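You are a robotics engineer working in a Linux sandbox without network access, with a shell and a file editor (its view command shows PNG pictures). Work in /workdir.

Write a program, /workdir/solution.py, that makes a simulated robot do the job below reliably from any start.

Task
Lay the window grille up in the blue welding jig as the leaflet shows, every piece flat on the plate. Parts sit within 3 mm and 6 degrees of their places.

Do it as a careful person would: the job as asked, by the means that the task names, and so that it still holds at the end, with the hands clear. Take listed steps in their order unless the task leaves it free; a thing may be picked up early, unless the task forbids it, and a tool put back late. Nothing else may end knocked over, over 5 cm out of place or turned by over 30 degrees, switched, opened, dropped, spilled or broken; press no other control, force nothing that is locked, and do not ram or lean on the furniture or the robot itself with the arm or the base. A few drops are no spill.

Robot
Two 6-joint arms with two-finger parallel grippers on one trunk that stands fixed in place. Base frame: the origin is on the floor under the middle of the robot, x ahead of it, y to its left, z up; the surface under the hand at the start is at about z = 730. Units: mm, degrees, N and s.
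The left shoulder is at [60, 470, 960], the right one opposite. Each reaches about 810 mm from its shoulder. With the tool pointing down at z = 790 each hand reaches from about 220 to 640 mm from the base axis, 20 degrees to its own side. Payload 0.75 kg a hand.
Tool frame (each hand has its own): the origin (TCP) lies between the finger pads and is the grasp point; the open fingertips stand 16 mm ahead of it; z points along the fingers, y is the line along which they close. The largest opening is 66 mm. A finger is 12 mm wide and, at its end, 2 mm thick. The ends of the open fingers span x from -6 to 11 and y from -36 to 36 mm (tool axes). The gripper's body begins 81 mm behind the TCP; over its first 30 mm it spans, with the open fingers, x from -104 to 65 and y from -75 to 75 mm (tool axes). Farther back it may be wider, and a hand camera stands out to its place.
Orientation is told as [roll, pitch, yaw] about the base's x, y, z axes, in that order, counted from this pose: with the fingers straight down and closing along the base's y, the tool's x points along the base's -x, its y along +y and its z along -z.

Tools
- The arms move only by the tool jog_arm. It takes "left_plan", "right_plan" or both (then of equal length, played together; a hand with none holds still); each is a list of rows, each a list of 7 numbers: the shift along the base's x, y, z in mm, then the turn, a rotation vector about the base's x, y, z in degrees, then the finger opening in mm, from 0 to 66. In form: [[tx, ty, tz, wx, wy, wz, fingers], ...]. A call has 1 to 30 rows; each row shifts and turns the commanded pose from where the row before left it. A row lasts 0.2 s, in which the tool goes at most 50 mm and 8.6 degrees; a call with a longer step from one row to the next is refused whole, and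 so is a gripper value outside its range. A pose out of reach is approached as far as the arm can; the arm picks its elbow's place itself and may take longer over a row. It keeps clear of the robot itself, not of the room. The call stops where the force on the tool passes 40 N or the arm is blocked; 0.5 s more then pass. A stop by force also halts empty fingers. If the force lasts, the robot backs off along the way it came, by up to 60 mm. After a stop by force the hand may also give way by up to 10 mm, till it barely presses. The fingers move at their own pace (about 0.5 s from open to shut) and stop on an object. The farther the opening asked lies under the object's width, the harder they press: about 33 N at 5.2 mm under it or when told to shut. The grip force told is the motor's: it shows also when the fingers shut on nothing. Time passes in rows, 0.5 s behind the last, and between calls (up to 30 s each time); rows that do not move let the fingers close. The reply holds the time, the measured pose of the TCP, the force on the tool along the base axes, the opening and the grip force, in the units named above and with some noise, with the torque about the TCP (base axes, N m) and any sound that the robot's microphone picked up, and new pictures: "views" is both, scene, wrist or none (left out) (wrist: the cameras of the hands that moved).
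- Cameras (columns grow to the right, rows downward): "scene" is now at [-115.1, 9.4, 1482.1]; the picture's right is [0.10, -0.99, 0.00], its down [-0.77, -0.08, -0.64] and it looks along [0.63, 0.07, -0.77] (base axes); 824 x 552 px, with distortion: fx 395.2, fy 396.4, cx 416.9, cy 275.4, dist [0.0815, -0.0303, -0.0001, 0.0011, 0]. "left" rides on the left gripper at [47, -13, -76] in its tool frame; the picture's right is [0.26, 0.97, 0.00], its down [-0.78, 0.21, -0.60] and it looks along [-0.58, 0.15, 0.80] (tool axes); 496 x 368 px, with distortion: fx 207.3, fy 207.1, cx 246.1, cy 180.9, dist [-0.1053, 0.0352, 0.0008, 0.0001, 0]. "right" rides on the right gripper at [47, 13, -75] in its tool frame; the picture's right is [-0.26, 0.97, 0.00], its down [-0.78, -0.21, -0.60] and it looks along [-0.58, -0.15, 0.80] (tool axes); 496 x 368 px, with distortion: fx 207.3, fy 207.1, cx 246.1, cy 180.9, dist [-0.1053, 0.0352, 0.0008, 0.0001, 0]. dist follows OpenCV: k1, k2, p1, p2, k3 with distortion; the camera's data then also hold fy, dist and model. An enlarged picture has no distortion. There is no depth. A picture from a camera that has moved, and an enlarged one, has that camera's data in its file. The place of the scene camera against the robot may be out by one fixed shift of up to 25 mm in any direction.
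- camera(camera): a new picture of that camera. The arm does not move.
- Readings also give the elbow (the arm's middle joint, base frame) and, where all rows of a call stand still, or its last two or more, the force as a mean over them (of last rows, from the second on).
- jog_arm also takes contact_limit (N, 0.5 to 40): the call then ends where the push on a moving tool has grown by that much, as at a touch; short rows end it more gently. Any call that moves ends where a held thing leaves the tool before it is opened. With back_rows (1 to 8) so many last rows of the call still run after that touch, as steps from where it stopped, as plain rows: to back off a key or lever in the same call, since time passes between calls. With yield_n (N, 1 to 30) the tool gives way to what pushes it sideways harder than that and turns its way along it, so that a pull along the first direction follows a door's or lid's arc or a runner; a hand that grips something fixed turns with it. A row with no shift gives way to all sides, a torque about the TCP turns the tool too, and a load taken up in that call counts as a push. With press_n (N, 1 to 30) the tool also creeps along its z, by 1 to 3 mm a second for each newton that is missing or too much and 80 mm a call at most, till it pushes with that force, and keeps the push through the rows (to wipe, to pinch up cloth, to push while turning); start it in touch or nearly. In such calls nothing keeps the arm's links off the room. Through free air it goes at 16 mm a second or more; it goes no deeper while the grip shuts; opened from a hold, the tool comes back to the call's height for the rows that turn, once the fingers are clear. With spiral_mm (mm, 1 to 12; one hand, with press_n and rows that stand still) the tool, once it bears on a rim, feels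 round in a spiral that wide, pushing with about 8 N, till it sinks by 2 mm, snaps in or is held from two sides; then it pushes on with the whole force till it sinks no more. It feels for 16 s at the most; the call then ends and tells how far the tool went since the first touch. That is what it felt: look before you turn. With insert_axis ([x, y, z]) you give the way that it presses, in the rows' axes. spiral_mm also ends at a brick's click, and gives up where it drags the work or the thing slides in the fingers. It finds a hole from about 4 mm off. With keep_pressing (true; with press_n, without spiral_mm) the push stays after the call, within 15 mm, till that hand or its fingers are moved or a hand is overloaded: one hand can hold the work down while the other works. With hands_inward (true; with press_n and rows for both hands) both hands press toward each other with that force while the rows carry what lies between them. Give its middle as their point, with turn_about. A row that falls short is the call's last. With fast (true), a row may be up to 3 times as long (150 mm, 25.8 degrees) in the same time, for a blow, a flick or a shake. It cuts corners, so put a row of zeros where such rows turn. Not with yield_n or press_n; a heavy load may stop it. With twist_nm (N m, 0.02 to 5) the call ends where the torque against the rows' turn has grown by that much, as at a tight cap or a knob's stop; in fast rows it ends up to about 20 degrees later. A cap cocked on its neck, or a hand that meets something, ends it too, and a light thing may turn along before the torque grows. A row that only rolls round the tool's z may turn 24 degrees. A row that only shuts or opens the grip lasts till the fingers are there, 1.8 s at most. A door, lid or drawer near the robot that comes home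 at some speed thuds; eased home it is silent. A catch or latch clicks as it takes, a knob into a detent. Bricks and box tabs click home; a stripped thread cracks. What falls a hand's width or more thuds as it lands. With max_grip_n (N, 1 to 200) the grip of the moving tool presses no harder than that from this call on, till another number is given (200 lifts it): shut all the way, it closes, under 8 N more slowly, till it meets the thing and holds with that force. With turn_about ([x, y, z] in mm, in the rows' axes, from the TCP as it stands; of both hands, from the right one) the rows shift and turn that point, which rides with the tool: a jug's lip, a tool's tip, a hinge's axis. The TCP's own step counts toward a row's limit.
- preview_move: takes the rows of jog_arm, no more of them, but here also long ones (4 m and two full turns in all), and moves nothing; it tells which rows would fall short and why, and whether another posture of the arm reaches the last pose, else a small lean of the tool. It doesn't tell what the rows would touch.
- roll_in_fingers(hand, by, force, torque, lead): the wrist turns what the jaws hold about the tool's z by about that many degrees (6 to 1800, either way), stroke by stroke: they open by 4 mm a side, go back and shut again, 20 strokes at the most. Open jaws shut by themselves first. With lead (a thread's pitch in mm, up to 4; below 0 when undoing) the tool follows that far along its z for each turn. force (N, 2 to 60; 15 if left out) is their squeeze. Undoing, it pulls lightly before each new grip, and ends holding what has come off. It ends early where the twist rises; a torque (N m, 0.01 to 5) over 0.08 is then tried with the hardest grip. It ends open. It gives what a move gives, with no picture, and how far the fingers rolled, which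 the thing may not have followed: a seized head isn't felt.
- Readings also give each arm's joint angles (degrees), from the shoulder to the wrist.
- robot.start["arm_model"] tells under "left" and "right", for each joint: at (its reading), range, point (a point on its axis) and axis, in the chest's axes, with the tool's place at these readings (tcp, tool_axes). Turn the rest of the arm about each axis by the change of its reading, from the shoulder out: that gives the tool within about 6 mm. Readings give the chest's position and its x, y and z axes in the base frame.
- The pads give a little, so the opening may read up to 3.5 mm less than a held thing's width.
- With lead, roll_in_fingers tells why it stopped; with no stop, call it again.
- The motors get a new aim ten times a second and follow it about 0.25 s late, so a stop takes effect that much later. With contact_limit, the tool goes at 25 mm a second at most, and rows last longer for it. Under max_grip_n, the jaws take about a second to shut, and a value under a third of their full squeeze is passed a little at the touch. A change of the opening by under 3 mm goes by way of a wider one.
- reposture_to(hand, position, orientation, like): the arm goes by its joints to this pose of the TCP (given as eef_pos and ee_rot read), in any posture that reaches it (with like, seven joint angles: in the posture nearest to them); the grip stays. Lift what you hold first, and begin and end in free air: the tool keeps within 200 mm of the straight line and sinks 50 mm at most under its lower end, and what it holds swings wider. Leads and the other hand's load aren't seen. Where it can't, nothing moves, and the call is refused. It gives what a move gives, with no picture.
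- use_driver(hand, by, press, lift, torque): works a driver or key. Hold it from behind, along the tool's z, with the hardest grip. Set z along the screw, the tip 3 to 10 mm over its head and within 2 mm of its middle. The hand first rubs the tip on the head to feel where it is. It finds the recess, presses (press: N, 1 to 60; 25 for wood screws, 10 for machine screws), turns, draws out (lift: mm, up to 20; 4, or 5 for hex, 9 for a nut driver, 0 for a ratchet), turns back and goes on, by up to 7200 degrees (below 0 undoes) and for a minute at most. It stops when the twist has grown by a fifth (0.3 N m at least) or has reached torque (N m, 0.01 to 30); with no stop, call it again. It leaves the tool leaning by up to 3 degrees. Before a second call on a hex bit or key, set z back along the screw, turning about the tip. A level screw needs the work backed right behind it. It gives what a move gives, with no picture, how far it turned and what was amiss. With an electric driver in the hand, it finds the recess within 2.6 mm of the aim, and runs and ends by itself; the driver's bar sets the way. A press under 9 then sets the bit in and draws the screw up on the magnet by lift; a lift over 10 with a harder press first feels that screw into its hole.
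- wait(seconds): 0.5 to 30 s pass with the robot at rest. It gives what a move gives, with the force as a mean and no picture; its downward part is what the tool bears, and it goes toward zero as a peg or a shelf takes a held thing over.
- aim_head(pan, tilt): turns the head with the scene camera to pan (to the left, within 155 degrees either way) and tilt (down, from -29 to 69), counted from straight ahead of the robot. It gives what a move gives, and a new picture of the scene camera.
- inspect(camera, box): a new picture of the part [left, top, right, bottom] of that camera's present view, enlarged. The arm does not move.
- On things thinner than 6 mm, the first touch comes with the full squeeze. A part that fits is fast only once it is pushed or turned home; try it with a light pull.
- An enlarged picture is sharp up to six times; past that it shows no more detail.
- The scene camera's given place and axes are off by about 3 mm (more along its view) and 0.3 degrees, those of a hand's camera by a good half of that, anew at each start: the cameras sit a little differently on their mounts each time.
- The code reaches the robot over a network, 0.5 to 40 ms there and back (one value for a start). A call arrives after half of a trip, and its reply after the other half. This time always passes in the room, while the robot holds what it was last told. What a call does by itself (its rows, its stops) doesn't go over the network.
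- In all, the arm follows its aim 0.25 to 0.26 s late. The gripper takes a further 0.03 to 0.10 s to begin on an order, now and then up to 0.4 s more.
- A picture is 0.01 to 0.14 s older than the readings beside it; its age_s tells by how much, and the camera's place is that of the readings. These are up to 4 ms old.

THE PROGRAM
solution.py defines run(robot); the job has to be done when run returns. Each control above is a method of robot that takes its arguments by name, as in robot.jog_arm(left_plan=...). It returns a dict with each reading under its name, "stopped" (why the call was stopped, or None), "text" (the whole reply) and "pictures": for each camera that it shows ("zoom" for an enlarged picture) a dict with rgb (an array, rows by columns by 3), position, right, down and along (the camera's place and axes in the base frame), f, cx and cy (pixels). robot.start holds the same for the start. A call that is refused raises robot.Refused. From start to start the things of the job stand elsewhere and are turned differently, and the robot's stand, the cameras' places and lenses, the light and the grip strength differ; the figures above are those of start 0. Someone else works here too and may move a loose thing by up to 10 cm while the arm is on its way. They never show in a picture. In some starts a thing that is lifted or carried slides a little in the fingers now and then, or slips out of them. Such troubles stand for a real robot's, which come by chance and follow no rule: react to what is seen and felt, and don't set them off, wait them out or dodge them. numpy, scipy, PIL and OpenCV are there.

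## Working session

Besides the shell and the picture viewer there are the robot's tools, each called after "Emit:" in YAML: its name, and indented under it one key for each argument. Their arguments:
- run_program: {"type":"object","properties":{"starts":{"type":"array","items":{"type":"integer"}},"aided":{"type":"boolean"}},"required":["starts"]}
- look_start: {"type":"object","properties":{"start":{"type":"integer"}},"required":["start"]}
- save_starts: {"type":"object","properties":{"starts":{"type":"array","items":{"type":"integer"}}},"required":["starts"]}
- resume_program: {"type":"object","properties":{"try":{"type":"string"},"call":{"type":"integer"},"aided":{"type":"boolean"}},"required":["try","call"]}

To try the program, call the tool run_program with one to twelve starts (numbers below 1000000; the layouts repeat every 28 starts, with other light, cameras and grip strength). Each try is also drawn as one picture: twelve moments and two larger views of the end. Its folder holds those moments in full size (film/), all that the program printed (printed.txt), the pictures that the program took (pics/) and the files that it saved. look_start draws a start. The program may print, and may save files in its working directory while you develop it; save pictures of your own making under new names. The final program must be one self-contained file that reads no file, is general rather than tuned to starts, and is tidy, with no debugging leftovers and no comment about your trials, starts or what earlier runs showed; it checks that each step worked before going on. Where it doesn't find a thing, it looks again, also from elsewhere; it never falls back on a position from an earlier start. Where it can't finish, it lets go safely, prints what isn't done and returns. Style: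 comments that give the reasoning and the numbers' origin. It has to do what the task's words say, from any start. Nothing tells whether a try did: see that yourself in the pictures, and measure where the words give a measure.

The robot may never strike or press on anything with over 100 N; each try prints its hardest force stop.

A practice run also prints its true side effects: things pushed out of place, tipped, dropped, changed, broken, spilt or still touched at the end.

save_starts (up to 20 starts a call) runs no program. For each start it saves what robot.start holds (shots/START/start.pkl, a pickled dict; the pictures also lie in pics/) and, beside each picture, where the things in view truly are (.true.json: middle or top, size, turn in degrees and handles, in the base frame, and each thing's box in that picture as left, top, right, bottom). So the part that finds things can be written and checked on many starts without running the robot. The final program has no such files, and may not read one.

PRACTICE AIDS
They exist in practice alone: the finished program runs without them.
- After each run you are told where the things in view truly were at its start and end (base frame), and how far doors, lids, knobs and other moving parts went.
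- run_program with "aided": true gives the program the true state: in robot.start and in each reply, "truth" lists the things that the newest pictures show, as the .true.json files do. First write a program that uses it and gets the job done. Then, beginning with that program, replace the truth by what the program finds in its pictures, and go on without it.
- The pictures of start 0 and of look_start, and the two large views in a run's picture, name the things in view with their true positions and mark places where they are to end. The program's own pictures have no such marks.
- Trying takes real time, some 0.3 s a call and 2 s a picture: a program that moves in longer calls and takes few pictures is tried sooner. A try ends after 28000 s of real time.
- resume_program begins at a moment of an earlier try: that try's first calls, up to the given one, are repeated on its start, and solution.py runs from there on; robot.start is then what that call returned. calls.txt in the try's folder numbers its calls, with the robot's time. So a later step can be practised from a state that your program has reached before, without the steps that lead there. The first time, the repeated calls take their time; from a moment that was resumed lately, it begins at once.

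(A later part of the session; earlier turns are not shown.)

```bash
cd /workdir; cat src/55_planning.py
```

```text
# ----------------------------------------------------------------------------------------------
# Planning: where each part belongs, how it can be held, and what hand and arm can get at.
# ----------------------------------------------------------------------------------------------

class Part:
    def __init__(self, kind, pose):
        self.kind, self.pose = kind, kind.upright(pose)
        self.failures = 0
        self.sure = True                     # whether it has lain untouched since it was last found

    @property
    def on_side(self):
        """Whether it has to be turned over before it fits."""
        return tilt(self.pose) > 45


def dipped(place, way, angle):
    """The pose tilted so that the side toward this direction is the lower one."""
    return nudged(place, np.r_[0, 0, 0, angle * np.cross([0, 0, 1], way)])


class Slot:
    """A part's place in the jig's frame, and the ways into it, each a row of poses.

    The arm is good to 1.5 mm and the slots leave 0.5 mm, so the jig itself has to guide the part.
    """

    def __init__(self, kind, x, y, yaw, sides):
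        self.kind, self.place = kind, shift(x, y, 10) @ turn(z=yaw)
        self.ways = np.array([self.way(unit(np.array([*side, 0.0]))) for side in sides])
        # A part that stands no farther off the plate is past the pins' tops or the tubes' round edges.
        self.depth = 5.5 if kind.is_tube else 17
        # The direction in which the jig leaves it more play than the task does.
        self.free = self.place[:3, 0] if kind.is_mitred else np.array([0, kind is SQUARE, 0])

    def way(self, side):
        if self.kind is LONG:
            # Down over the chamfers of the blocks, which lead it in.
            steps = [(1.5, 16, 0), (1.5, 9, 0), (1.5, 1, 0)]
        elif self.kind is SHORT:
            # Outside its place the gap between the mitres is wider. It dips into the gap there, just
            # over the blocks, and as it comes in the mitres centre it.
            steps = [(5, 24, 0), (5, 15, 0), (1.8, 13.5, 0), (1.5, 1, 0)]
        elif self.kind is BAR:
            # One end goes in first and is pushed up to the frame, so that the other end passes too.
            steps = [(-3, 19.5, 4.5), (3, 18.5, 4.5), (2.5, 14.5, 0), (0.5, 13.5, 0), (0.5, 1, 0)]
        else:
            # Likewise a ring: its low side is pushed into the corner, and it is levelled there,
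            # 8 mm deep, where the fingers are still clear of the tubes. It drops the rest.
            steps = [(-3.5, 19.5, 12), (3.5, 18, 12), (2.5, 12.5, 0), (0, 12, 0)]
        return [shift(*(along * side + [0, 0, up])) @ dipped(self.place, side, angle) for along, up, angle in steps]

    def misfit(self, jig, pose):
        """How far a part is from its place, in mm, in degrees, and in mm that it stands off the plate."""
        local = inv(jig @ self.place) @ self.kind.upright(pose)
        turned = 0 if self.kind.is_round else min(abs(heading(local @ spin)) for spin in self.kind.spins)
        return norm(local[:2, 3]), turned, carry(local, self.kind.shape.points)[:, 2].max() - 10

    def holds(self, jig, part):
        """The task allows 3 mm and 6 degrees; the rest is kept back for the errors of seeing."""
        return part.kind is self.kind and np.all(np.less(self.misfit(jig, part.pose), (2.5, 5, 1.8)))


# The leaflet's picture from above, with the places measured between the jig's pins and blocks.
SLOTS = ([Slot(LONG, 0, j * 89.5, 90 - j * 90, [(0, j)]) for j in (-1, 1)]
         + [Slot(SHORT, i * 109.8, 0, -i * 90, [(i, 0)]) for i in (-1, 1)]
         + [Slot(BAR, i * 36.56, 0, 90, [(0, -1), (0, 1)]) for i in (-1, 1)]
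         + [Slot(SQUARE, i * 73.15, 0, 45, [(-1, 0), (1, 0)]) for i in (-1, 1)]
         + [Slot(HOOP, i * 73.15, j * 53, 0, [(-1, j), (1, j)]) for i, j in SIGNS]
         + [Slot(OVAL, 0, j * 39.7, 90, [(-1, j), (1, j)]) for j in (-1, 1)])


class Grasps:
    """The ways to hold a kind of part, as poses of the tool in the part's frame.

    Far parts need a slanting hand. A lean about the closing line leaves the part as it lies; a roll
    across it, a pinch on a ring's wall or a hold off the middle is only good for fetching it nearer.
    Only plain grasps can lay a part in the jig.
    """

    def __init__(self, kind):
        if kind.is_tube:
            sites = [(shift(x) @ turn(z=yaw), 20, x == 0, abs(x) / 8) for x in range(-60, 61, 20) for yaw in (0, 180)]
        else:
            a, b = kind.shape.points[:, :2].max(0) - 1
            angles = np.radians(np.arange(0, 180, 22.5) if kind is OVAL else [90])
            sites = [(np.eye(4), kind.width, True, 0)] + [
                (shift(a * np.cos(t), b * np.sin(t))
                 @ turn(z=yaw + np.degrees(np.arctan2(a * np.sin(t), b * np.cos(t)))), 2, False, 4)
                for t in angles for yaw in (-90, 90)]
        table = []
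        for (site, width, plain, cost), lean, roll in itertools.product(sites, range(-25, 61, 5), range(-50, 51, 5)):
            if abs(roll) > {2: 50, 20: 35}.get(width, 0):
                continue
            sine, cosine = np.sin(np.radians(roll)), np.cos(np.radians(roll))
            corner = 5 * abs(np.sin(np.radians(lean)))             # how much lower a tip's corner is than its middle
            if roll:
                # The lower finger comes down 4 mm from the part, and then on to the floor. The upper one
                # has to pass the part's far edge by 7 mm and to reach some way down behind it.
                low = 2 + corner
                opening = (width + 4) * cosine + (20 - low) * abs(sine) + 7
                tip = np.array([0, np.sign(roll) * (opening / 2 * cosine - width / 2 - 4),
                                low - 10 + opening / 2 * abs(sine)])
                behind = 20 * cosine - width * abs(sine)
                holds = [(tip, opening, 3 + (roll / 12) ** 2 + 20 / behind)]
            else:
                depths = ((13, 0), (8, 1)) if kind.is_tube else ((12, 0), (7.5, 0.3))
                holds = [(np.array([0, 0, 10 - depth]), min(width + room, OPEN), extra + more)
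                         for depth, extra in depths for room, more in ((15, 0), (8, 3))]
            for tip, opening, extra in holds:
                # As the fingers shut, the part rolls till it lies flat between them.
                hand, height = turn(y=-lean) @ DOWN @ shift(*-TIP), tip[2] * cosine - tip[1] * sine
                # With the hand's camera low the view is poor, and the hand is near the bench.
                table.append((site @ shift(*tip) @ turn(x=roll) @ hand, site @ shift(z=height) @ hand, 10 - height,
                              opening, width, bool(roll), plain and not roll and lean < 50,
                              cost + extra + ((lean + 5) / 28) ** 2))
        (self.poses, self.shut, self.depths, self.openings, self.widths, self.rolled, self.plain,
         self.costs) = map(np.array, zip(*table))


GRASPS = {kind: Grasps(kind) for kind in KINDS}


def strain(q):
    """What a posture costs: one near a limit leaves no room to correct, and beyond it is none."""
    room = leeway(q)
    return np.where(room > 0, (np.maximum(38 - q[..., 2], 0) / 13) ** 2 + 1 / (0.3 + 0.5 * abs(room)), np.inf)


def blade_points():
    """Points all over the last 31 mm of one finger, close enough not to miss a ring's wall."""
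    tip, root = np.array(FINGER_SECTIONS[:2], float)
    return np.array([[x, y, z] for share in (0, 0.1, 0.2, 0.3, 0.45, 0.6, 0.8, 1)
                     for z, x0, x1, y0, y1 in [tip + share * (root - tip)]
                     for x in np.linspace(x0, x1, 4) for y in (y0, y1)])


class Ground:
    """The height of the bench and of all that lies on it, for each square millimetre."""

    CORNER = np.array([100, -750])
    BLADE = blade_points()
    BULK = np.concatenate([a + np.outer(np.linspace(0, 1, 7), b - a) for a, b, _, _ in PALM.edges
                           if min(a[2], b[2]) > -90])

    def __init__(self, jig, board, parts):
        self.table = board[2, 3] - SLAB
        self.heights = np.full((850, 1500), self.table, np.float32)
        self.heights[:70] += 130                                   # the robot's own platform
        solids = [carry(pose, shape.points) for shape, pose in placed(BOARD, board) + placed(JIG, jig)]
        for part in parts:
            pieces = part.kind.shape.solids
            if part.kind.is_tube:                                  # in slices, as it may slope
                cuts = np.linspace(-1, 1, 13) * pieces[0][:, 0].max()
                pieces = [np.clip(pieces[0], (a, -10, -10), (b, 10, 10)) for a, b in zip(cuts, cuts[1:])]
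            solids += [carry(part.pose, piece) for piece in pieces]
        for solid in sorted(solids, key=lambda solid: solid[:, 2].max()):
            self.paint(solid, solid[:, 2].max())
        self.widened = {}

    def paint(self, points, z):
        outline = cv2.convexHull(np.rint(8 * (points[:, 1::-1] - self.CORNER[::-1])).astype(np.int32))
        cv2.fillConvexPoly(self.heights, outline, float(z), shift=3)

    def under(self, points, margin):
        """The greatest height within a margin of each point."""
        if margin not in self.widened:
            disc = cv2.getStructuringElement(cv2.MORPH_ELLIPSE, (2 * margin + 1,) * 2)
            self.widened[margin] = cv2.dilate(self.heights, disc)
        cells = np.clip(np.rint(points[..., :2] - self.CORNER), 0, np.array(self.heights.shape) - 1).astype(int)
        return self.widened[margin][cells[..., 0], cells[..., 1]]

    def admits(self, tools, openings, margin=2):
        """Whether a hand that comes straight down to each of these poses stays clear of everything."""
        blades = self.BLADE + np.multiply.outer(np.broadcast_to(openings, len(tools)), [[0, 0.5, 0]])
        blades = carry(tools, np.concatenate([blades, blades * [1, -1, 1]], 1))
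        bulk = carry(tools, self.BULK)
        return ((blades[..., 2] > self.under(blades, margin) + 1).all(1)
                & (bulk[..., 2] > self.under(bulk, 12) + 5).all(1))


def cheapest(costs, check):
    """The index of the lowest cost that passes a dearer check, or None."""
    order = np.argsort(costs, axis=None)[:np.isfinite(costs).sum()]
    for i in range(0, len(order), 200):
        index = np.unravel_index(order[i:i + 200], costs.shape)
        passed = np.flatnonzero(check(*index))
        if len(passed):
            return tuple(k[passed[0]] for k in index)
    return None


def laying_costs(arm, slot, jig, grasps, ground, eye):
    """What it costs to lay a part in a slot, for each of its spins, the slot's ways and these grasps."""
    tools = (jig @ slot.ways)[None, :, :, None] @ (slot.kind.spins[:, None] @ grasps)[:, None, None]
    costs = strain(arm.solve(tools)).max(2)
    # Levelling swings the wrist away from the low side. Toward the shoulder, that would turn it back.
    outward = unit(tools[:, :, 0, :, :2, 3] - SHOULDERS[arm.side][:2])
    sides = unit((jig @ slot.ways)[:, 1, :2, 3] - (jig @ slot.ways)[:, 0, :2, 3] + 1e-6)
    costs += 1.5 * np.maximum((outward * sides[:, None]).sum(-1), 0) * (not slot.kind.is_mitred)
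    if slot.kind.is_tube:
        # Only the scene camera, at eye, can tell where a tube's ends are.
        ends = carry(inv(grasps), corners(np.array([-1, 1]) * (slot.kind.shape.radius - 8), [0], [10]))
        eyes = np.repeat(carry(inv(tools[:, :, 0]), eye[None]), 2, -2)
        hidden = PALM.hides(np.broadcast_to(ends, eyes.shape).reshape(-1, 3), eyes.reshape(-1, 3), 0)
        costs += 2.5 * hidden.reshape(*costs.shape, 2).all(-1)
    index = np.nonzero(np.isfinite(costs))
    for step, room in ((1, 0), (-1, 8)):
        clear = ground.admits(tools[:, :, step][index], slot.kind.width + room, 1)
        costs[tuple(k[~clear] for k in index)] = np.inf
    return costs


def holding_frame(part):
    """The part's frame, or for a tube on its side the one that a quarter turn sets upright."""
    frames = part.pose @ np.array([turn(x=angle) for angle in (0, 90, -90)[:3 if part.kind.is_tube else 1]])
    return frames[np.argmax(frames[:, 2, 2])]


def best_pick(arm, part, ground, onward):
    """The cheapest grasp of a part, given what each will cost later: cost, its number, the tool's pose."""
    grasps = GRASPS[part.kind]
    tools = holding_frame(part) @ part.kind.spins[:, None] @ grasps.poses
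    costs = strain(arm.solve(tools)) + grasps.costs + onward
    # What has failed is not tried again in just the same way.
    costs = costs + min(part.failures, 3) * 2 * RANDOM.random(costs.shape)
    index = cheapest(costs, lambda spin, grasp: ground.admits(tools[spin, grasp], grasps.openings[grasp]))
    return (np.inf, None, None) if index is None else (costs[index], index[1], tools[index])


def tipped_over(kind, grasp):
    """For a tube that was taken up on its side: the ways to hold it over the spot where it is to lie.

    The hand cannot lie flat, so it sets the tube on its edge, 38 degrees short of the quarter turn.
    That is 7 degrees past the balance and keeps the palm some 15 mm off the bench.
    """
    side = np.sign(grasp[1, 3])
    return shift(0, -10 * side, -8.5) @ turn(x=38 * side) @ shift(0, 10 * side, 10) @ kind.flips @ grasp


def free_spots(kind, ground, board, jig, count):
    """Random level poses where a part would lie steady and touch nothing, and what each costs."""
    # The table reaches 110 mm in front of the board and 190 mm past its left end; 80 mm past its
    # right end lies a cloth.
    low, high = np.array([250, board[1, 3] - 490]), np.array([750, board[1, 3] + 600])
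    places = np.r_[RANDOM.uniform(low, high - (110, 0), (16000, 2)), carry(jig, RANDOM.uniform(-70, 70, (4000, 3)))[:, :2]]
    poses = flat_poses(*places.T, 0, heading(jig) + 15 * RANDOM.integers(24, size=len(places)))
    a, b = kind.shape.points[:, :2].max(0)
    grid = corners(np.linspace(-a, a, int(a / 4) + 2), np.linspace(-b, b, int(b / 4) + 2), [0])
    points = carry(poses, grid[norm(grid[:, :2] / (a, b), axis=1) < (1.05 if kind in (HOOP, OVAL) else 2)])
    level = ground.under(poses[:, :3, 3], 0)
    feet = carry(poses, corners((-0.7 * a, 0.7 * a), (-b - 4, b + 4), [0]))
    good = ((ground.under(points, 6).max(1) < level + 1) & (ground.under(feet, 0).min(1) > level - 1)
            & (level < jig[2, 3] + 1) & ((points[..., :2] > low) & (points[..., :2] < high)).all((1, 2)))
    poses[:, 2, 3] = level + 10
    costs = 1.5 * (ground.under(points, 20).max(1) > level + 1) + 1.0 * (level > jig[2, 3] - 1)
    chosen = np.flatnonzero(good)
    chosen = chosen[RANDOM.permutation(len(chosen))[:count]]
    return poses[chosen], costs[chosen]
```

```bash
cd /workdir; head -c 29000 src/60_job.py
```

```text
# ----------------------------------------------------------------------------------------------
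# The job.
# ----------------------------------------------------------------------------------------------

PARKING = {side: shift(300, np.sign(shoulder[1]) * 520, 1050) @ DOWN for side, shoulder in SHOULDERS.items()}
RELAY = 6.0                              # what it costs to put a part down on the way and take it up again
# How far a part may lie from where it should in the hand: along, across and up, in mm and degrees.
HELD, LOOSELY_HELD = (1.5, 0.8, 1.5, 2, 3, 1), (2, 2, 2, 8, 5, 3)
ON_BOARD = spread((1, 1, 0.01), (0.01, 0.01, 0.25))      # doubt of the jig between two looks


def footprint(points, margin):
    """The outline from above of some points, widened by a margin."""
    return cv2.convexHull((points[:, None, :2] + ellipse(margin, margin, 12)).reshape(-1, 2).astype(np.float32))


def meets(outline, kind, pose):
    return cv2.intersectConvexConvex(outline, footprint(carry(pose, kind.shape.points), 0.1))[0] > 0


class Job:
    def __init__(self, robot):
        self.robot, self.parts = robot, []
        self.doubtful = []                   # parts that the last survey had to find anew
        self.arms = [Arm(robot, side) for side in SHOULDERS]
        self.head = self.jig = self.board = self.home = None
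        self.checked = False                 # whether the whole bench was looked at since the last move

    # ---- What is known

    @property
    def safe_z(self):
        """The top of a filled jig, and 30 mm for the sag of an arm on its way."""
        return self.jig[2, 3] + 50

    def lying(self):
        return [part for part in self.parts if all(arm.part is not part for arm in self.arms)]

    def ground(self):
        return Ground(self.jig, self.board, self.lying())

    def bodies(self, but=None):
        return [(part.kind.shape, part.pose) for part in self.lying() if part is not but]

    def on_jig(self, part):
        local = carry(inv(self.jig), part.pose[:3, 3])
        return abs(local[0]) < 145 and abs(local[1]) < 125 and local[2] > 5

    def empty_slots(self):
        return [slot for slot in SLOTS if not any(slot.holds(self.jig, part) for part in self.lying())]

    def loose_parts(self):
        return [part for part in self.lying() if not any(slot.holds(self.jig, part) for slot in SLOTS)]

    def jig_body(self):
        """The jig with all that lies in it, in its own frame."""
        return JIG + [(part.kind.shape, inv(self.jig) @ part.pose) for part in self.lying() if self.on_jig(part)]

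    def jig_is_at(self, pose):
        for part in [part for part in self.lying() if self.on_jig(part)]:
            part.pose = pose @ inv(self.jig) @ part.pose
        self.jig = pose

    # ---- Looking

    def park(self, but=None):
        """Takes the arms out of each other's way and out of the scene camera's view."""
        for arm in self.arms:
            if arm is not but and norm(gap(arm.reading, PARKING[arm.side])[:3]) > 40:
                arm.travel(arm.truly(joints(arm.side, PARKING[arm.side])), self.safe_z + 10)

    def find_bench(self):
        for arm in self.arms:
            arm.take_command(PARKING[arm.side])
        for pan, tilt_down in ((0, 50), (0, 44), (8, 54), (-8, 47)):
            self.head = Head(self.robot, pan, tilt_down)
            view = self.head.survey()
            bench = find_bench(view, TABLE_Z)
            if bench is not None:
                self.jig, self.board = bench
                self.head.pose, self.home = view.pose, self.jig
                return view
        raise Trouble("the jig is nowhere to be seen")

    def calibrate(self, arm):
        """Shows an arm the jig from postures as unlike each other as can be, well above everything."""
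        count, to_side = 3000, np.sign(SHOULDERS[arm.side][1])
        places = RANDOM.uniform((330, 0, 110), (600, 380, 190), (count, 3)) * (1, to_side, 1) + (0, 0, self.jig[2, 3])
        tools = flat_poses(*places.T, RANDOM.uniform(-180, 180, count)) @ DOWN
        tools[:, :3, :3] = (Rotation.from_rotvec(RANDOM.uniform(-25, 25, (count, 3)), degrees=True).as_matrix()
                            @ tools[:, :3, :3])
        sight = carry(inv(tools @ arm.mount), self.jig[None, :3, 3])[:, 0]
        q = arm.solve(tools)
        good = (unit(sight) @ unit(np.array([0, -0.25, 1])) > 0.9) & (norm(sight, axis=1) < 380) & (leeway(q) > 10)
        tools, q = tools[good], q[good] * (3, 3, 2, 1.5, 1.5, 0.7)
        self.park(but=arm)
        learnt = 0
        for _ in range(3):
            chosen = [RANDOM.integers(len(q))]
            while len(chosen) < 6:
                chosen.append(np.argmax(norm(q[:, None] - q[chosen], axis=2).min(1)))
            shots = []
            for i in sorted(chosen, key=lambda i: q[i, 5]):
                arm.travel(tools[i], self.safe_z + 30)
                shots.append((arm.picture(), arm.q))
            arm.fit_mount([picture for picture, _ in shots])
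            learnt += sum(arm.learn(arm.view(*shot), JIG, self.jig) is not None for shot in shots)
            if learnt >= 5:
                arm.calibrated = True
                return
        raise Trouble("the %s hand's camera does not find the jig" % arm.side)

    def missing(self):
        return {kind: kind.count - sum(part.kind is kind for part in self.parts) for kind in KINDS}

    def survey(self, view=None):
        """Looks at the whole bench: checks what is known and searches for what is missing or doubtful."""
        self.park()
        view, self.checked = view or self.head.survey(), True
        self.refind_jig(view)
        loose, self.doubtful, options = self.loose_parts(), [], []
        for part in self.parts:
            view.cover = placed(JIG, self.jig) + self.bodies(but=part)
            fit = Fit(part.kind.body, part.pose, spread((1.5, 1.5, 0.3), (0.1, 0.1, 1.5)), [view])
            # A part in its place is half hidden, and the hand's camera has measured it better.
            if not part.sure or fit.support < (0.6 if part in loose else 0.4) or norm(gap(part.pose, fit.pose)[:2]) > 3:
                self.doubtful.append(part)
                options.append((part.kind, fit))
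            elif part in loose:
                part.pose = fit.pose
        self.parts = [part for part in self.parts if part not in self.doubtful]
        view.cover = []
        # First the bench round the jig. What is still missing then may lie on the jig or on another part.
        self.search(view, options, margins=(5, 5, -200, -200))

    def search(self, view, options, margins):
        """Searches a view for the missing parts, once for each margin that is left out round the jig."""
        if not any(self.missing().values()):
            return
        for body, pose in [(BOARD, self.board), (JIG, self.jig)] + [(part.kind.body, part.pose) for part in self.parts]:
            view.mute(body, pose)
        view.mute_bare()
        # What has been tried four times in vain is likely no part at all.
        phantoms = [part for part in self.doubtful if part.failures > 3 and not self.on_jig(part)]
        for margin in margins:
            def region(pixels):
                spots = view.at_height(pixels, self.jig[2, 3])
                off_jig = (abs(carry(inv(self.jig), spots))[:, :2] > (145 + margin, 125 + margin)).any(1)
                return off_jig & (abs(spots[:, :2] - (560, self.board[1, 3])) < (340, 595)).all(1)

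            ground, wanted = self.ground(), self.missing()
            options += [(kind, fit) for kind in KINDS if wanted[kind] for fit in sightings(view, kind, ground, region)]
            for kind, pose in chosen(options, wanted, [(part.kind, part.pose) for part in self.parts + phantoms]):
                self.parts.append(Part(kind, pose))
                self.parts[-1].failures = max([0] + [part.failures for part in self.doubtful
                                                     if overlap(kind, pose, part.kind, part.pose)])
                view.mute(kind.body, pose)
            options = []

    def search_by_hand(self, kind):
        """Looks for a missing part from elsewhere: with the hands' cameras, from 230 mm over the bench."""
        self.checked = False
        for arm in self.arms:
            self.park(but=arm)
            for x, y in ((330, 60), (330, 330), (480, 480), (520, 300), (480, 100)):
                if self.missing()[kind]:
                    spot = shift(x, y * np.sign(SHOULDERS[arm.side][1]), self.jig[2, 3] + 210)
                    arm.travel(spot @ turn(y=-30) @ DOWN, self.safe_z)
                    self.search(arm.look(), [], margins=[-200])
        if self.missing()[kind]:
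            raise Trouble("a %s is nowhere to be seen" % kind.name)

    def refind_jig(self, view):
        body = self.jig_body()
        fit = Fit(body, self.jig, ON_BOARD, [view])
        if fit.support < 0.55:
            fit = max([fit] + [Fit(body, self.jig, k * ON_BOARD, [view]) for k in (5, 12)], key=worth)
        rough = rough_jig(view, self.jig[2, 3]) if fit.support < 0.5 else None
        if rough is not None:
            # It has been moved far. Which end is which follows from the smaller turn.
            yaw = heading(self.jig) + (heading(rough) - heading(self.jig) + 45) % 90 - 45
            fit = max([Fit(body, shift(*rough[:2, 3], self.jig[2, 3]) @ turn(z=angle), 8 * ON_BOARD, [view])
                       for angle in (yaw, heading(self.jig))], key=worth)
        if fit.support < 0.5:
            raise Trouble("the jig is not where it was")
        self.jig_is_at(fit.pose)

    def look_at_jig(self, arm, step_aside=False):
        """A view from the hand and one from the scene camera, and the jig as the arm sees it.

        The scene camera is set by the jig too, so that all of this agrees with the arm's own errors.
        """
        hand = arm.look()
        load = [] if arm.part is None else placed(arm.part.kind.body, arm.pose @ inv(arm.grasp))
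        if step_aside:
            self.park()
        scene = self.head.look(carry(self.jig, corners((-145, 145), (-125, 125), (-SLAB, 50))), arm.body() + load)
        self.refind_jig(scene)
        hand.cover += load
        jig = arm.learn(hand, self.jig_body(), self.jig)
        jig = self.jig if jig is None else jig
        scene.pose = jig @ inv(self.jig) @ scene.pose
        hand.cover = placed(finger_body(arm.width), arm.truly(hand.q)) + placed(self.jig_body(), jig)
        scene.cover = arm.body() + placed(self.jig_body(), jig)
        return jig, [hand, scene]

    def measure_grasp(self, arm, views, doubts):
        """Where the part truly lies in the hand; it may have turned as the fingers shut, or slid since."""
        tool = arm.pose
        guess, fits = tool @ inv(arm.grasp), []
        level = turn(z=heading(tool @ turn(z=90)) - 90)             # y is across the fingers and z up
        level = level @ turn(x=np.degrees(np.arcsin(tool[2, 1])))
        for wider in (1, 2.5, 5):
            doubt = spread(np.multiply(doubts[:3], (wider, 1, wider)), wider * np.array(doubts[3:]), level)
            fits.append(Fit(arm.part.kind.body, guess, about_point(doubt, carry(tool, TIP), guess), views))
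            fit = max(fits, key=worth)
            if fit.support > 0.65:
                break
        if fit.support < 0.5:
            raise Trouble("the %s does not show in the hand" % arm.part.kind.name)
        arm.part.pose = arm.part.kind.upright(fit.pose)
        arm.grasp = inv(arm.part.pose) @ tool

    # ---- Taking up and putting down

    def pick(self, arm, part, number, tool):
        grasps, grasp = GRASPS[part.kind], inv(part.pose) @ tool
        self.park(but=arm)
        arm.opening = round(float(grasps.openings[number]), 1)
        arm.travel(shift(z=32) @ tool, self.safe_z)
        # Someone may have moved the part meanwhile. The hand's camera sees little of a tube's ends.
        others = placed(JIG, self.jig) + self.bodies(but=part)
        if part.kind.is_tube:
            scene = self.head.look(carry(part.pose, part.kind.shape.points * (1.3, 1, 1)), arm.body() + others)
            near, far = (Fit(part.kind.body, part.pose, spread((along, 3, 1), (0.3, 0.3, 1.5), holding_frame(part)), [scene])
                         for along in (3, 20))
            if near.support < max(0.5, far.support - 0.08):
                raise Trouble("the %s is not where it was" % part.kind.name)
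            part.pose = near.pose
        hand = arm.look()
        hand.cover += others
        doubt = spread((1, 3, 2), (1, 1, 1.5), holding_frame(part)) if part.kind.is_tube else spread((3, 3, 2), (2, 2, 4))
        fit = Fit(part.kind.body, part.pose, doubt, [hand])
        if fit.support < 0.5:
            raise Trouble("the %s is not under the hand" % part.kind.name)
        tool = fit.pose @ grasp
        arm.home_in(tool, 20)
        # A rolled hand is pressed on the floor, so that its lower finger stays down while it shuts.
        arm.sink(shift(z=-8 * grasps.rolled[number]) @ tool)
        miss = tool[:3, :3].T @ arm.miss(tool)[:3]
        if arm.miss(tool)[2] < -4:
            raise Trouble("the fingers do not get down beside the %s" % part.kind.name)
        arm.fingers(0)
        if not -5 < arm.width - grasps.widths[number] < 9:
            raise Trouble("the fingers missed the %s" % part.kind.name)
        # Shutting centres the part between the fingers.
        arm.part, arm.grasp = part, grasp @ inv(grasps.poses[number]) @ grasps.shut[number] @ shift(-miss[0], 0, -miss[2])
        arm.rise(self.safe_z)
        self.measure_grasp(arm, [arm.look()], HELD if grasps.plain[number] else LOOSELY_HELD)

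    def release(self, arm, room):
        """Opens the hand by so much more than the pads give."""
        arm.fingers(min(arm.width + 2 + room, OPEN))
        arm.part.pose = arm.pose @ inv(arm.grasp)
        arm.part = None

    def put_down(self, arm, slots, jig, keep_free):
        """Lays the part, right way up, on a free spot from which it can best go on to one of these slots."""
        part, kind, ground = arm.part, arm.part.kind, self.ground()
        for outline in keep_free:
            ground.paint(outline[:, 0], self.jig[2, 3] + 5)
        spots, costs = free_spots(kind, ground, self.board, self.jig, 1500)
        on_side = kind.is_mitred and abs(arm.grasp[2, 1]) > 0.7
        holds = tipped_over(kind, arm.grasp) if on_side else arm.grasp[None]
        tools = spots @ holds[RANDOM.integers(len(holds), size=len(spots))]
        # A tube on its edge falls on the lower finger, which is drawn out level so as not to tip it back.
        aways = tools.copy()
        aways[:, :2, 3] -= 22 * on_side * unit(tools[:, :2, 2])
        costs += np.maximum(strain(arm.solve(tools)), strain(arm.solve(aways))) + abs(arm.solve(tools) - arm.q).max(1) / 150
        opening = arm.width + (6 if on_side else 14)
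        costs[~(ground.admits(tools, opening) & ground.admits(aways, opening))] = np.inf
        best = np.argsort(costs)[:min(np.isfinite(costs).sum(), 250)]
        if len(best) == 0:
            raise Trouble("there is no room to put the %s down" % kind.name)
        # If no arm can go straight on from a spot, the one nearer the middle is the better.
        onward = 2 * RELAY + norm(spots[best, :2, 3] - (380, 0), axis=1) / 40
        grasps = GRASPS[kind]
        for other in self.arms:
            later = self.onward_costs(other, kind, slots, jig) + grasps.costs
            few = np.argsort(later + RELAY * ~grasps.plain)[:24]
            picks = spots[best, None, None] @ (kind.spins[::3 if kind.is_round else 1, None] @ grasps.poses[few])
            onward = np.minimum(onward, (strain(other.solve(picks)) + later[few]).min((1, 2)))
        best = best[np.argmin(costs[best] + onward)]
        arm.travel(shift(z=22) @ tools[best], self.safe_z)
        # It may have slid on the way. Its lowest point decides how far the hand can come down.
        held = tools[best] @ inv(arm.grasp)
        self.measure_grasp(arm, [arm.look()], HELD)
        slid = [carry(pose, kind.shape.points)[:, 2].min() for pose in (held, tools[best] @ inv(arm.grasp))]
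        # Its edge has to bear on the floor before it is let go, or it would slide off the finger backward.
        arm.sink(shift(z=np.clip(slid[0] - slid[1] - 1.5, 0, 10) - 5 * on_side) @ tools[best])
        self.release(arm, 12)
        part.pose = spots[best]
        if on_side:
            arm.slide(shift(*gap(tools[best], aways[best])[:3]) @ arm.pose, pace=3)
        arm.rise(self.safe_z)

    def onward_costs(self, arm, kind, slots, jig):
        """For each grasp, what it costs to get the part from this hand into one of the slots."""
        grasps = GRASPS[kind]
        ground = Ground(jig, self.board, [Part(part.kind, jig @ inv(self.jig) @ part.pose)
                                          for part in self.lying() if part not in self.loose_parts()])
        costs = np.full(len(grasps.poses), RELAY)
        for slot in slots:
            laying = laying_costs(arm, slot, jig, grasps.poses[grasps.plain], ground, self.head.pose[:3, 3])
            costs[grasps.plain] = np.minimum(costs[grasps.plain], laying.min((0, 1)))
        return costs

    # ---- Laying a part in the jig

    def best_way(self, arm, slots):
        """The cheapest way into a slot for the part as the hand holds it: cost, slot, row of poses."""
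        ground, options = self.ground(), []
        for slot in slots:
            costs = laying_costs(arm, slot, self.jig, arm.grasp[None], ground, self.head.pose[:3, 3])[..., 0]
            tools = self.jig @ slot.ways[:, 0] @ slot.kind.spins[:, None] @ arm.grasp
            costs += abs(arm.solve(tools) - arm.q).max(-1) / 300
            spin, way = np.unravel_index(np.argmin(costs), costs.shape)
            options.append((costs[spin, way], slot, slot.ways[way] @ slot.kind.spins[spin]))
        return min(options, key=lambda option: option[0])

    def in_hand(self, arm):
        """Looks anew. Gives the jig as the arm sees it, and the held part's pose in the jig's frame."""
        jig, views = self.look_at_jig(arm)
        self.measure_grasp(arm, views, (2, 0.7, 1, 1, 2, 0.7))
        return jig, inv(jig) @ arm.part.pose

    def lead_in(self, arm, slot, way):
        """Leads the held part along its way and tells whether it has got in between its neighbours."""
        kind = slot.kind
        lift = 38 - carry(way[0], kind.shape.points)[:, 2].min() if kind.is_tube else 22
        arm.travel(self.jig @ shift(z=lift) @ way[0] @ arm.grasp, self.safe_z)
        jig, _ = self.in_hand(arm)
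        tools = jig @ way @ arm.grasp
        arm.home_in(tools[0], lift - 13)
        arm.sink(tools[0])
        if kind is BAR:
            # Pins have next to no chamfer, so a bar is set right once more just over them.
            arm.slide(*tools[1:-1], pace=3)
            along = (jig @ slot.place)[:3, 0]
            last = shift(*-along * (along @ arm.miss(tools[-1])[:3])) @ tools[-1]
            arm.home_in(last, 9.5)
            arm.slide(last, pace=3)
        else:
            arm.slide(*tools[1:], pace=3)
        for tries_left in (3, 2, 1, 0):
            jig, local = self.in_hand(arm)
            inside, lack = slot.misfit(np.eye(4), local)[2] < slot.depth, gap(local, way[-1])
            astray = slot.free * (slot.free @ lack[:3])
            if inside and norm(astray) < 1 or not tries_left:
                return inside
            if inside:
                lack = np.r_[astray, 0, 0, 0]
            elif arm.pressing() < 2:
                lack[3:5] = 0                # nothing holds it up: the arm has stuck short
            else:
                # It has sat down on something. Slid over its place, it drops in as it passes.
                lack = np.r_[lack[:2] + 1.5 * unit(lack[:2]), 0, 0, 0, lack[5]]
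            arm.slide(jig @ nudged(local, lack) @ arm.grasp, pace=2)

    def lay(self, arm, slot, way):
        part = arm.part
        for _ in range(3):
            if self.lead_in(arm, slot, way):
                break
        else:
            raise Trouble("the %s does not go into its place" % part.kind.name)
        self.release(arm, 12 if part.kind.is_tube else 7)
        arm.rise(self.jig[2, 3] + 42)
        self.parts.remove(part)
        try:
            jig, views = self.look_at_jig(arm, step_aside=part.kind.is_tube)      # the hand hides much of a tube
        finally:
            self.parts.append(part)
        place = jig @ shift(*slot.place[:3, 3]) @ turn(z=heading(way[-1]))
        fits = [Fit(part.kind.body, place, spread((1, 1, 0.2), (0.2, 0.2, 1.5)), views),
                Fit(part.kind.body, shift(z=5) @ place, spread((3, 3, 5), 3 if part.kind.is_tube else 6), views)]
        fit = fits[1] if fits[1].support > fits[0].support + 0.06 else fits[0]
        part.pose = part.kind.upright(self.jig @ inv(jig) @ fit.pose)
        if fit.support < 0.5:
            raise Trouble("the %s does not show in the jig" % part.kind.name)
        part.sure = True

    def advance(self, parts, jig, keep_free=()):
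        """Takes the part that is easiest to get into its slot with the jig there, and lays it in the
        slot or nearer to it. If outlines are to be kept free, it is only put down outside them."""
        ground, options, lay = self.ground(), [], not keep_free
        slots = [slot for slot in self.empty_slots() if slot.kind is parts[0].kind]
        for arm in self.arms:
            onward = self.onward_costs(arm, parts[0].kind, slots, jig)
            for part in parts:
                # To be set on its edge, a tube must not be held deep.
                later = RELAY + 5 * (GRASPS[part.kind].depths > 10) if part.on_side else onward if lay else RELAY
                options.append((*best_pick(arm, part, ground, later), arm, part))
        cost, number, tool, arm, part = min(options, key=lambda option: option[0] + 3 * option[4].failures)
        if not np.isfinite(cost):
            raise Trouble("no hand can get at a %s" % part.kind.name)
        part.failures, part.sure, self.checked = part.failures + 1, False, False
        self.pick(arm, part, number, tool)
        cost, slot, way = self.best_way(arm, slots) if lay else (np.inf, None, None)
        if GRASPS[part.kind].plain[number] and not part.on_side and cost < RELAY:
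            self.lay(arm, slot, way)
        else:
            self.put_down(arm, slots, jig, keep_free)
            part.failures -= 1
            self.survey()

    # ---- Moving the jig

    def work_pose(self):
        """Square before the robot, with the far tube's place at x = 515, the most that the arms reach."""
        yaw = 90 * round(heading(self.jig) / 90)
        return shift(515 - (90 if yaw % 180 else 108), np.clip(self.jig[1, 3], -12, 12), self.jig[2, 3]) @ turn(z=yaw)

    def in_the_way(self, goal):
        """The parts that the jig would run into, or come too near for the fingers; and the room it needs."""
        there = carry(goal, PLATE.points)
        swept = np.r_[there, carry(self.jig, PLATE.points)]
        outlines = [footprint(swept, 3), footprint(there, 16)]
        parts = [part for part in self.lying()
                 if not self.on_jig(part) and any(meets(outline, part.kind, part.pose) for outline in outlines)]
        return parts, [footprint(swept, 12), footprint(there, 26)]

    def block_grasp(self, arm, goal):
        """The tool's pose on the jig, in the jig's frame: astride the nearest block on the arm's side.

        The block is held by its ends and the hand leans outward, which keeps clear of a tube behind it.
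        """
        to_side = np.sign(SHOULDERS[arm.side][1])
        places = [self.jig @ place for place in BLOCK_PLACES]
        block = min((place for place in places if abs(place[0, 0]) > 0.7), key=lambda p: p[0, 3] - to_side * p[1, 3])
        block = inv(self.jig) @ block @ turn(z=-90 * to_side * np.sign(block[0, 0]))
        grasps = np.array([block @ shift(-1.5, 0, 1.5 + 5 * np.sin(np.radians(lean))) @ turn(y=-lean) @ DOWN @ shift(*-TIP)
                           for lean in range(22, 46, 2)])
        costs = strain(arm.solve(self.jig @ grasps)) + strain(arm.solve(goal @ grasps)) + 0.15 * np.arange(len(grasps))
        if not np.isfinite(costs.min()):
            raise Trouble("the %s hand does not reach the jig" % arm.side)
        return grasps[np.argmin(costs)]

    def move_jig(self, goal):
        """Both hands slide the jig over the board."""
        grasps, self.checked = {arm: self.block_grasp(arm, goal) for arm in self.arms}, False
        for arm, grasp in grasps.items():
            arm.opening = 50.0
            arm.travel(shift(z=40) @ self.jig @ grasp, self.safe_z)
            jig = arm.learn(arm.look(), self.jig_body(), self.jig)
            if jig is None:
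                raise Trouble("the hand's camera does not show the jig")
            arm.home_in(jig @ grasp, 26)
            arm.sink(jig @ grasp)
            grasps[arm] = inv(self.jig) @ arm.pose
        for arm in self.arms:
            arm.fingers(0)
            if abs(arm.width - 35) > 4:
                raise Trouble("the fingers missed the jig's block")
        # The soft arms fall behind by the jig's drag, so they go on till it is there.
        for _ in range(4):
            way = gap(self.jig, goal)
            if norm(way[:2]) < 4 and abs(way[5]) < 1.5:
                break
            count = int(norm(way[:2]) / 7) + 2
            poses = scattered(self.jig, np.outer(np.arange(1, count + 1) / count, way))
            play({arm: arm.rows(arm.solve(poses @ grasp)) for arm, grasp in grasps.items()})
            was, now = (np.array([carry(pose, TIP) for pose in hands])[:, :2]
                        for hands in ([self.jig @ grasp for grasp in grasps.values()], [arm.pose for arm in grasps]))
            swing = np.angle(complex(*(now[0] - now[1])) / complex(*(was[0] - was[1])), deg=True)
            self.jig_is_at(shift(*now.mean(0)) @ turn(z=swing) @ shift(*-was.mean(0)) @ self.jig)
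        play({arm: arm.rows(np.tile(arm.q, (3, 1)), afresh=True) for arm in self.arms})        # lets the strain go
        for arm in self.arms:
            arm.fingers(50)
        for arm in self.arms:
            arm.rise(self.safe_z)

    # ---- The whole

    def bring_jig(self, goal):
        """One step toward having the jig at a pose. Tells whether it was there already."""
        way = gap(self.jig, goal)
        if norm(way[:2]) < 12 and abs(way[5]) < 4:
            return True
        parts, room = self.in_the_way(goal)
        if parts:
            self.advance(parts[:1], goal, room)
        elif not self.checked:
            self.survey()
        else:
            self.move_jig(goal)
            self.survey()
        return False

    def step(self):
        """Does the next thing that is needed. Tells whether the job was done already."""
        if self.jig is None:
            self.survey(self.find_bench())
        for arm in self.arms:
            if not arm.calibrated:
                self.calibrate(arm)
        slots = self.empty_slots()
        if not slots:
            if self.checked:
                return self.bring_jig(self.home)
            self.survey()
        elif self.bring_jig(self.work_pose()):
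            parts = [part for part in self.loose_parts() if part.kind is slots[0].kind]
            strays = [part for part in self.loose_parts() if self.on_jig(part)]
            if len(strays) > 1 or strays and strays[0] not in parts:
                self.advance([max(strays, key=lambda part: part.pose[2, 3])], self.jig,
                             [footprint(carry(self.jig, PLATE.points), 20)])
            elif parts:
                self.advance(strays or parts, self.jig)
            else:
                self.search_by_hand(slots[0].kind)
        return False

    def let_go(self, arm):
        """Leaves an arm empty and above everything, whatever it was about."""
        if arm.part is None and arm.opening == 0:
            arm.fingers(min(arm.width + 12, OPEN))
        arm.rise(self.safe_z)
        if arm.astray:
            arm.take_command(shift(z=20) @ arm.reading)
        if arm.part is not None and arm.width < 4:
            # Shut fingers may yet hold a ring's thin wall.
            try:
                self.measure_grasp(arm, [arm.look()], LOOSELY_HELD)
            except Trouble:
                arm.part = None
        if arm.part is not None:
            self.put_down(arm, [], self.jig, [footprint(carry(self.jig, PLATE.points), 20)])

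    def work(self, patience=20):
        """Takes step after step. After trouble it lets go, looks at the bench and goes on from there."""
        tidy = True
        for _ in range(150):
            try:
                if not tidy and self.jig is not None:
                    for arm in self.arms:
                        self.let_go(arm)
                    self.survey()
                tidy = True
                if self.step():
                    print("The grille i
```

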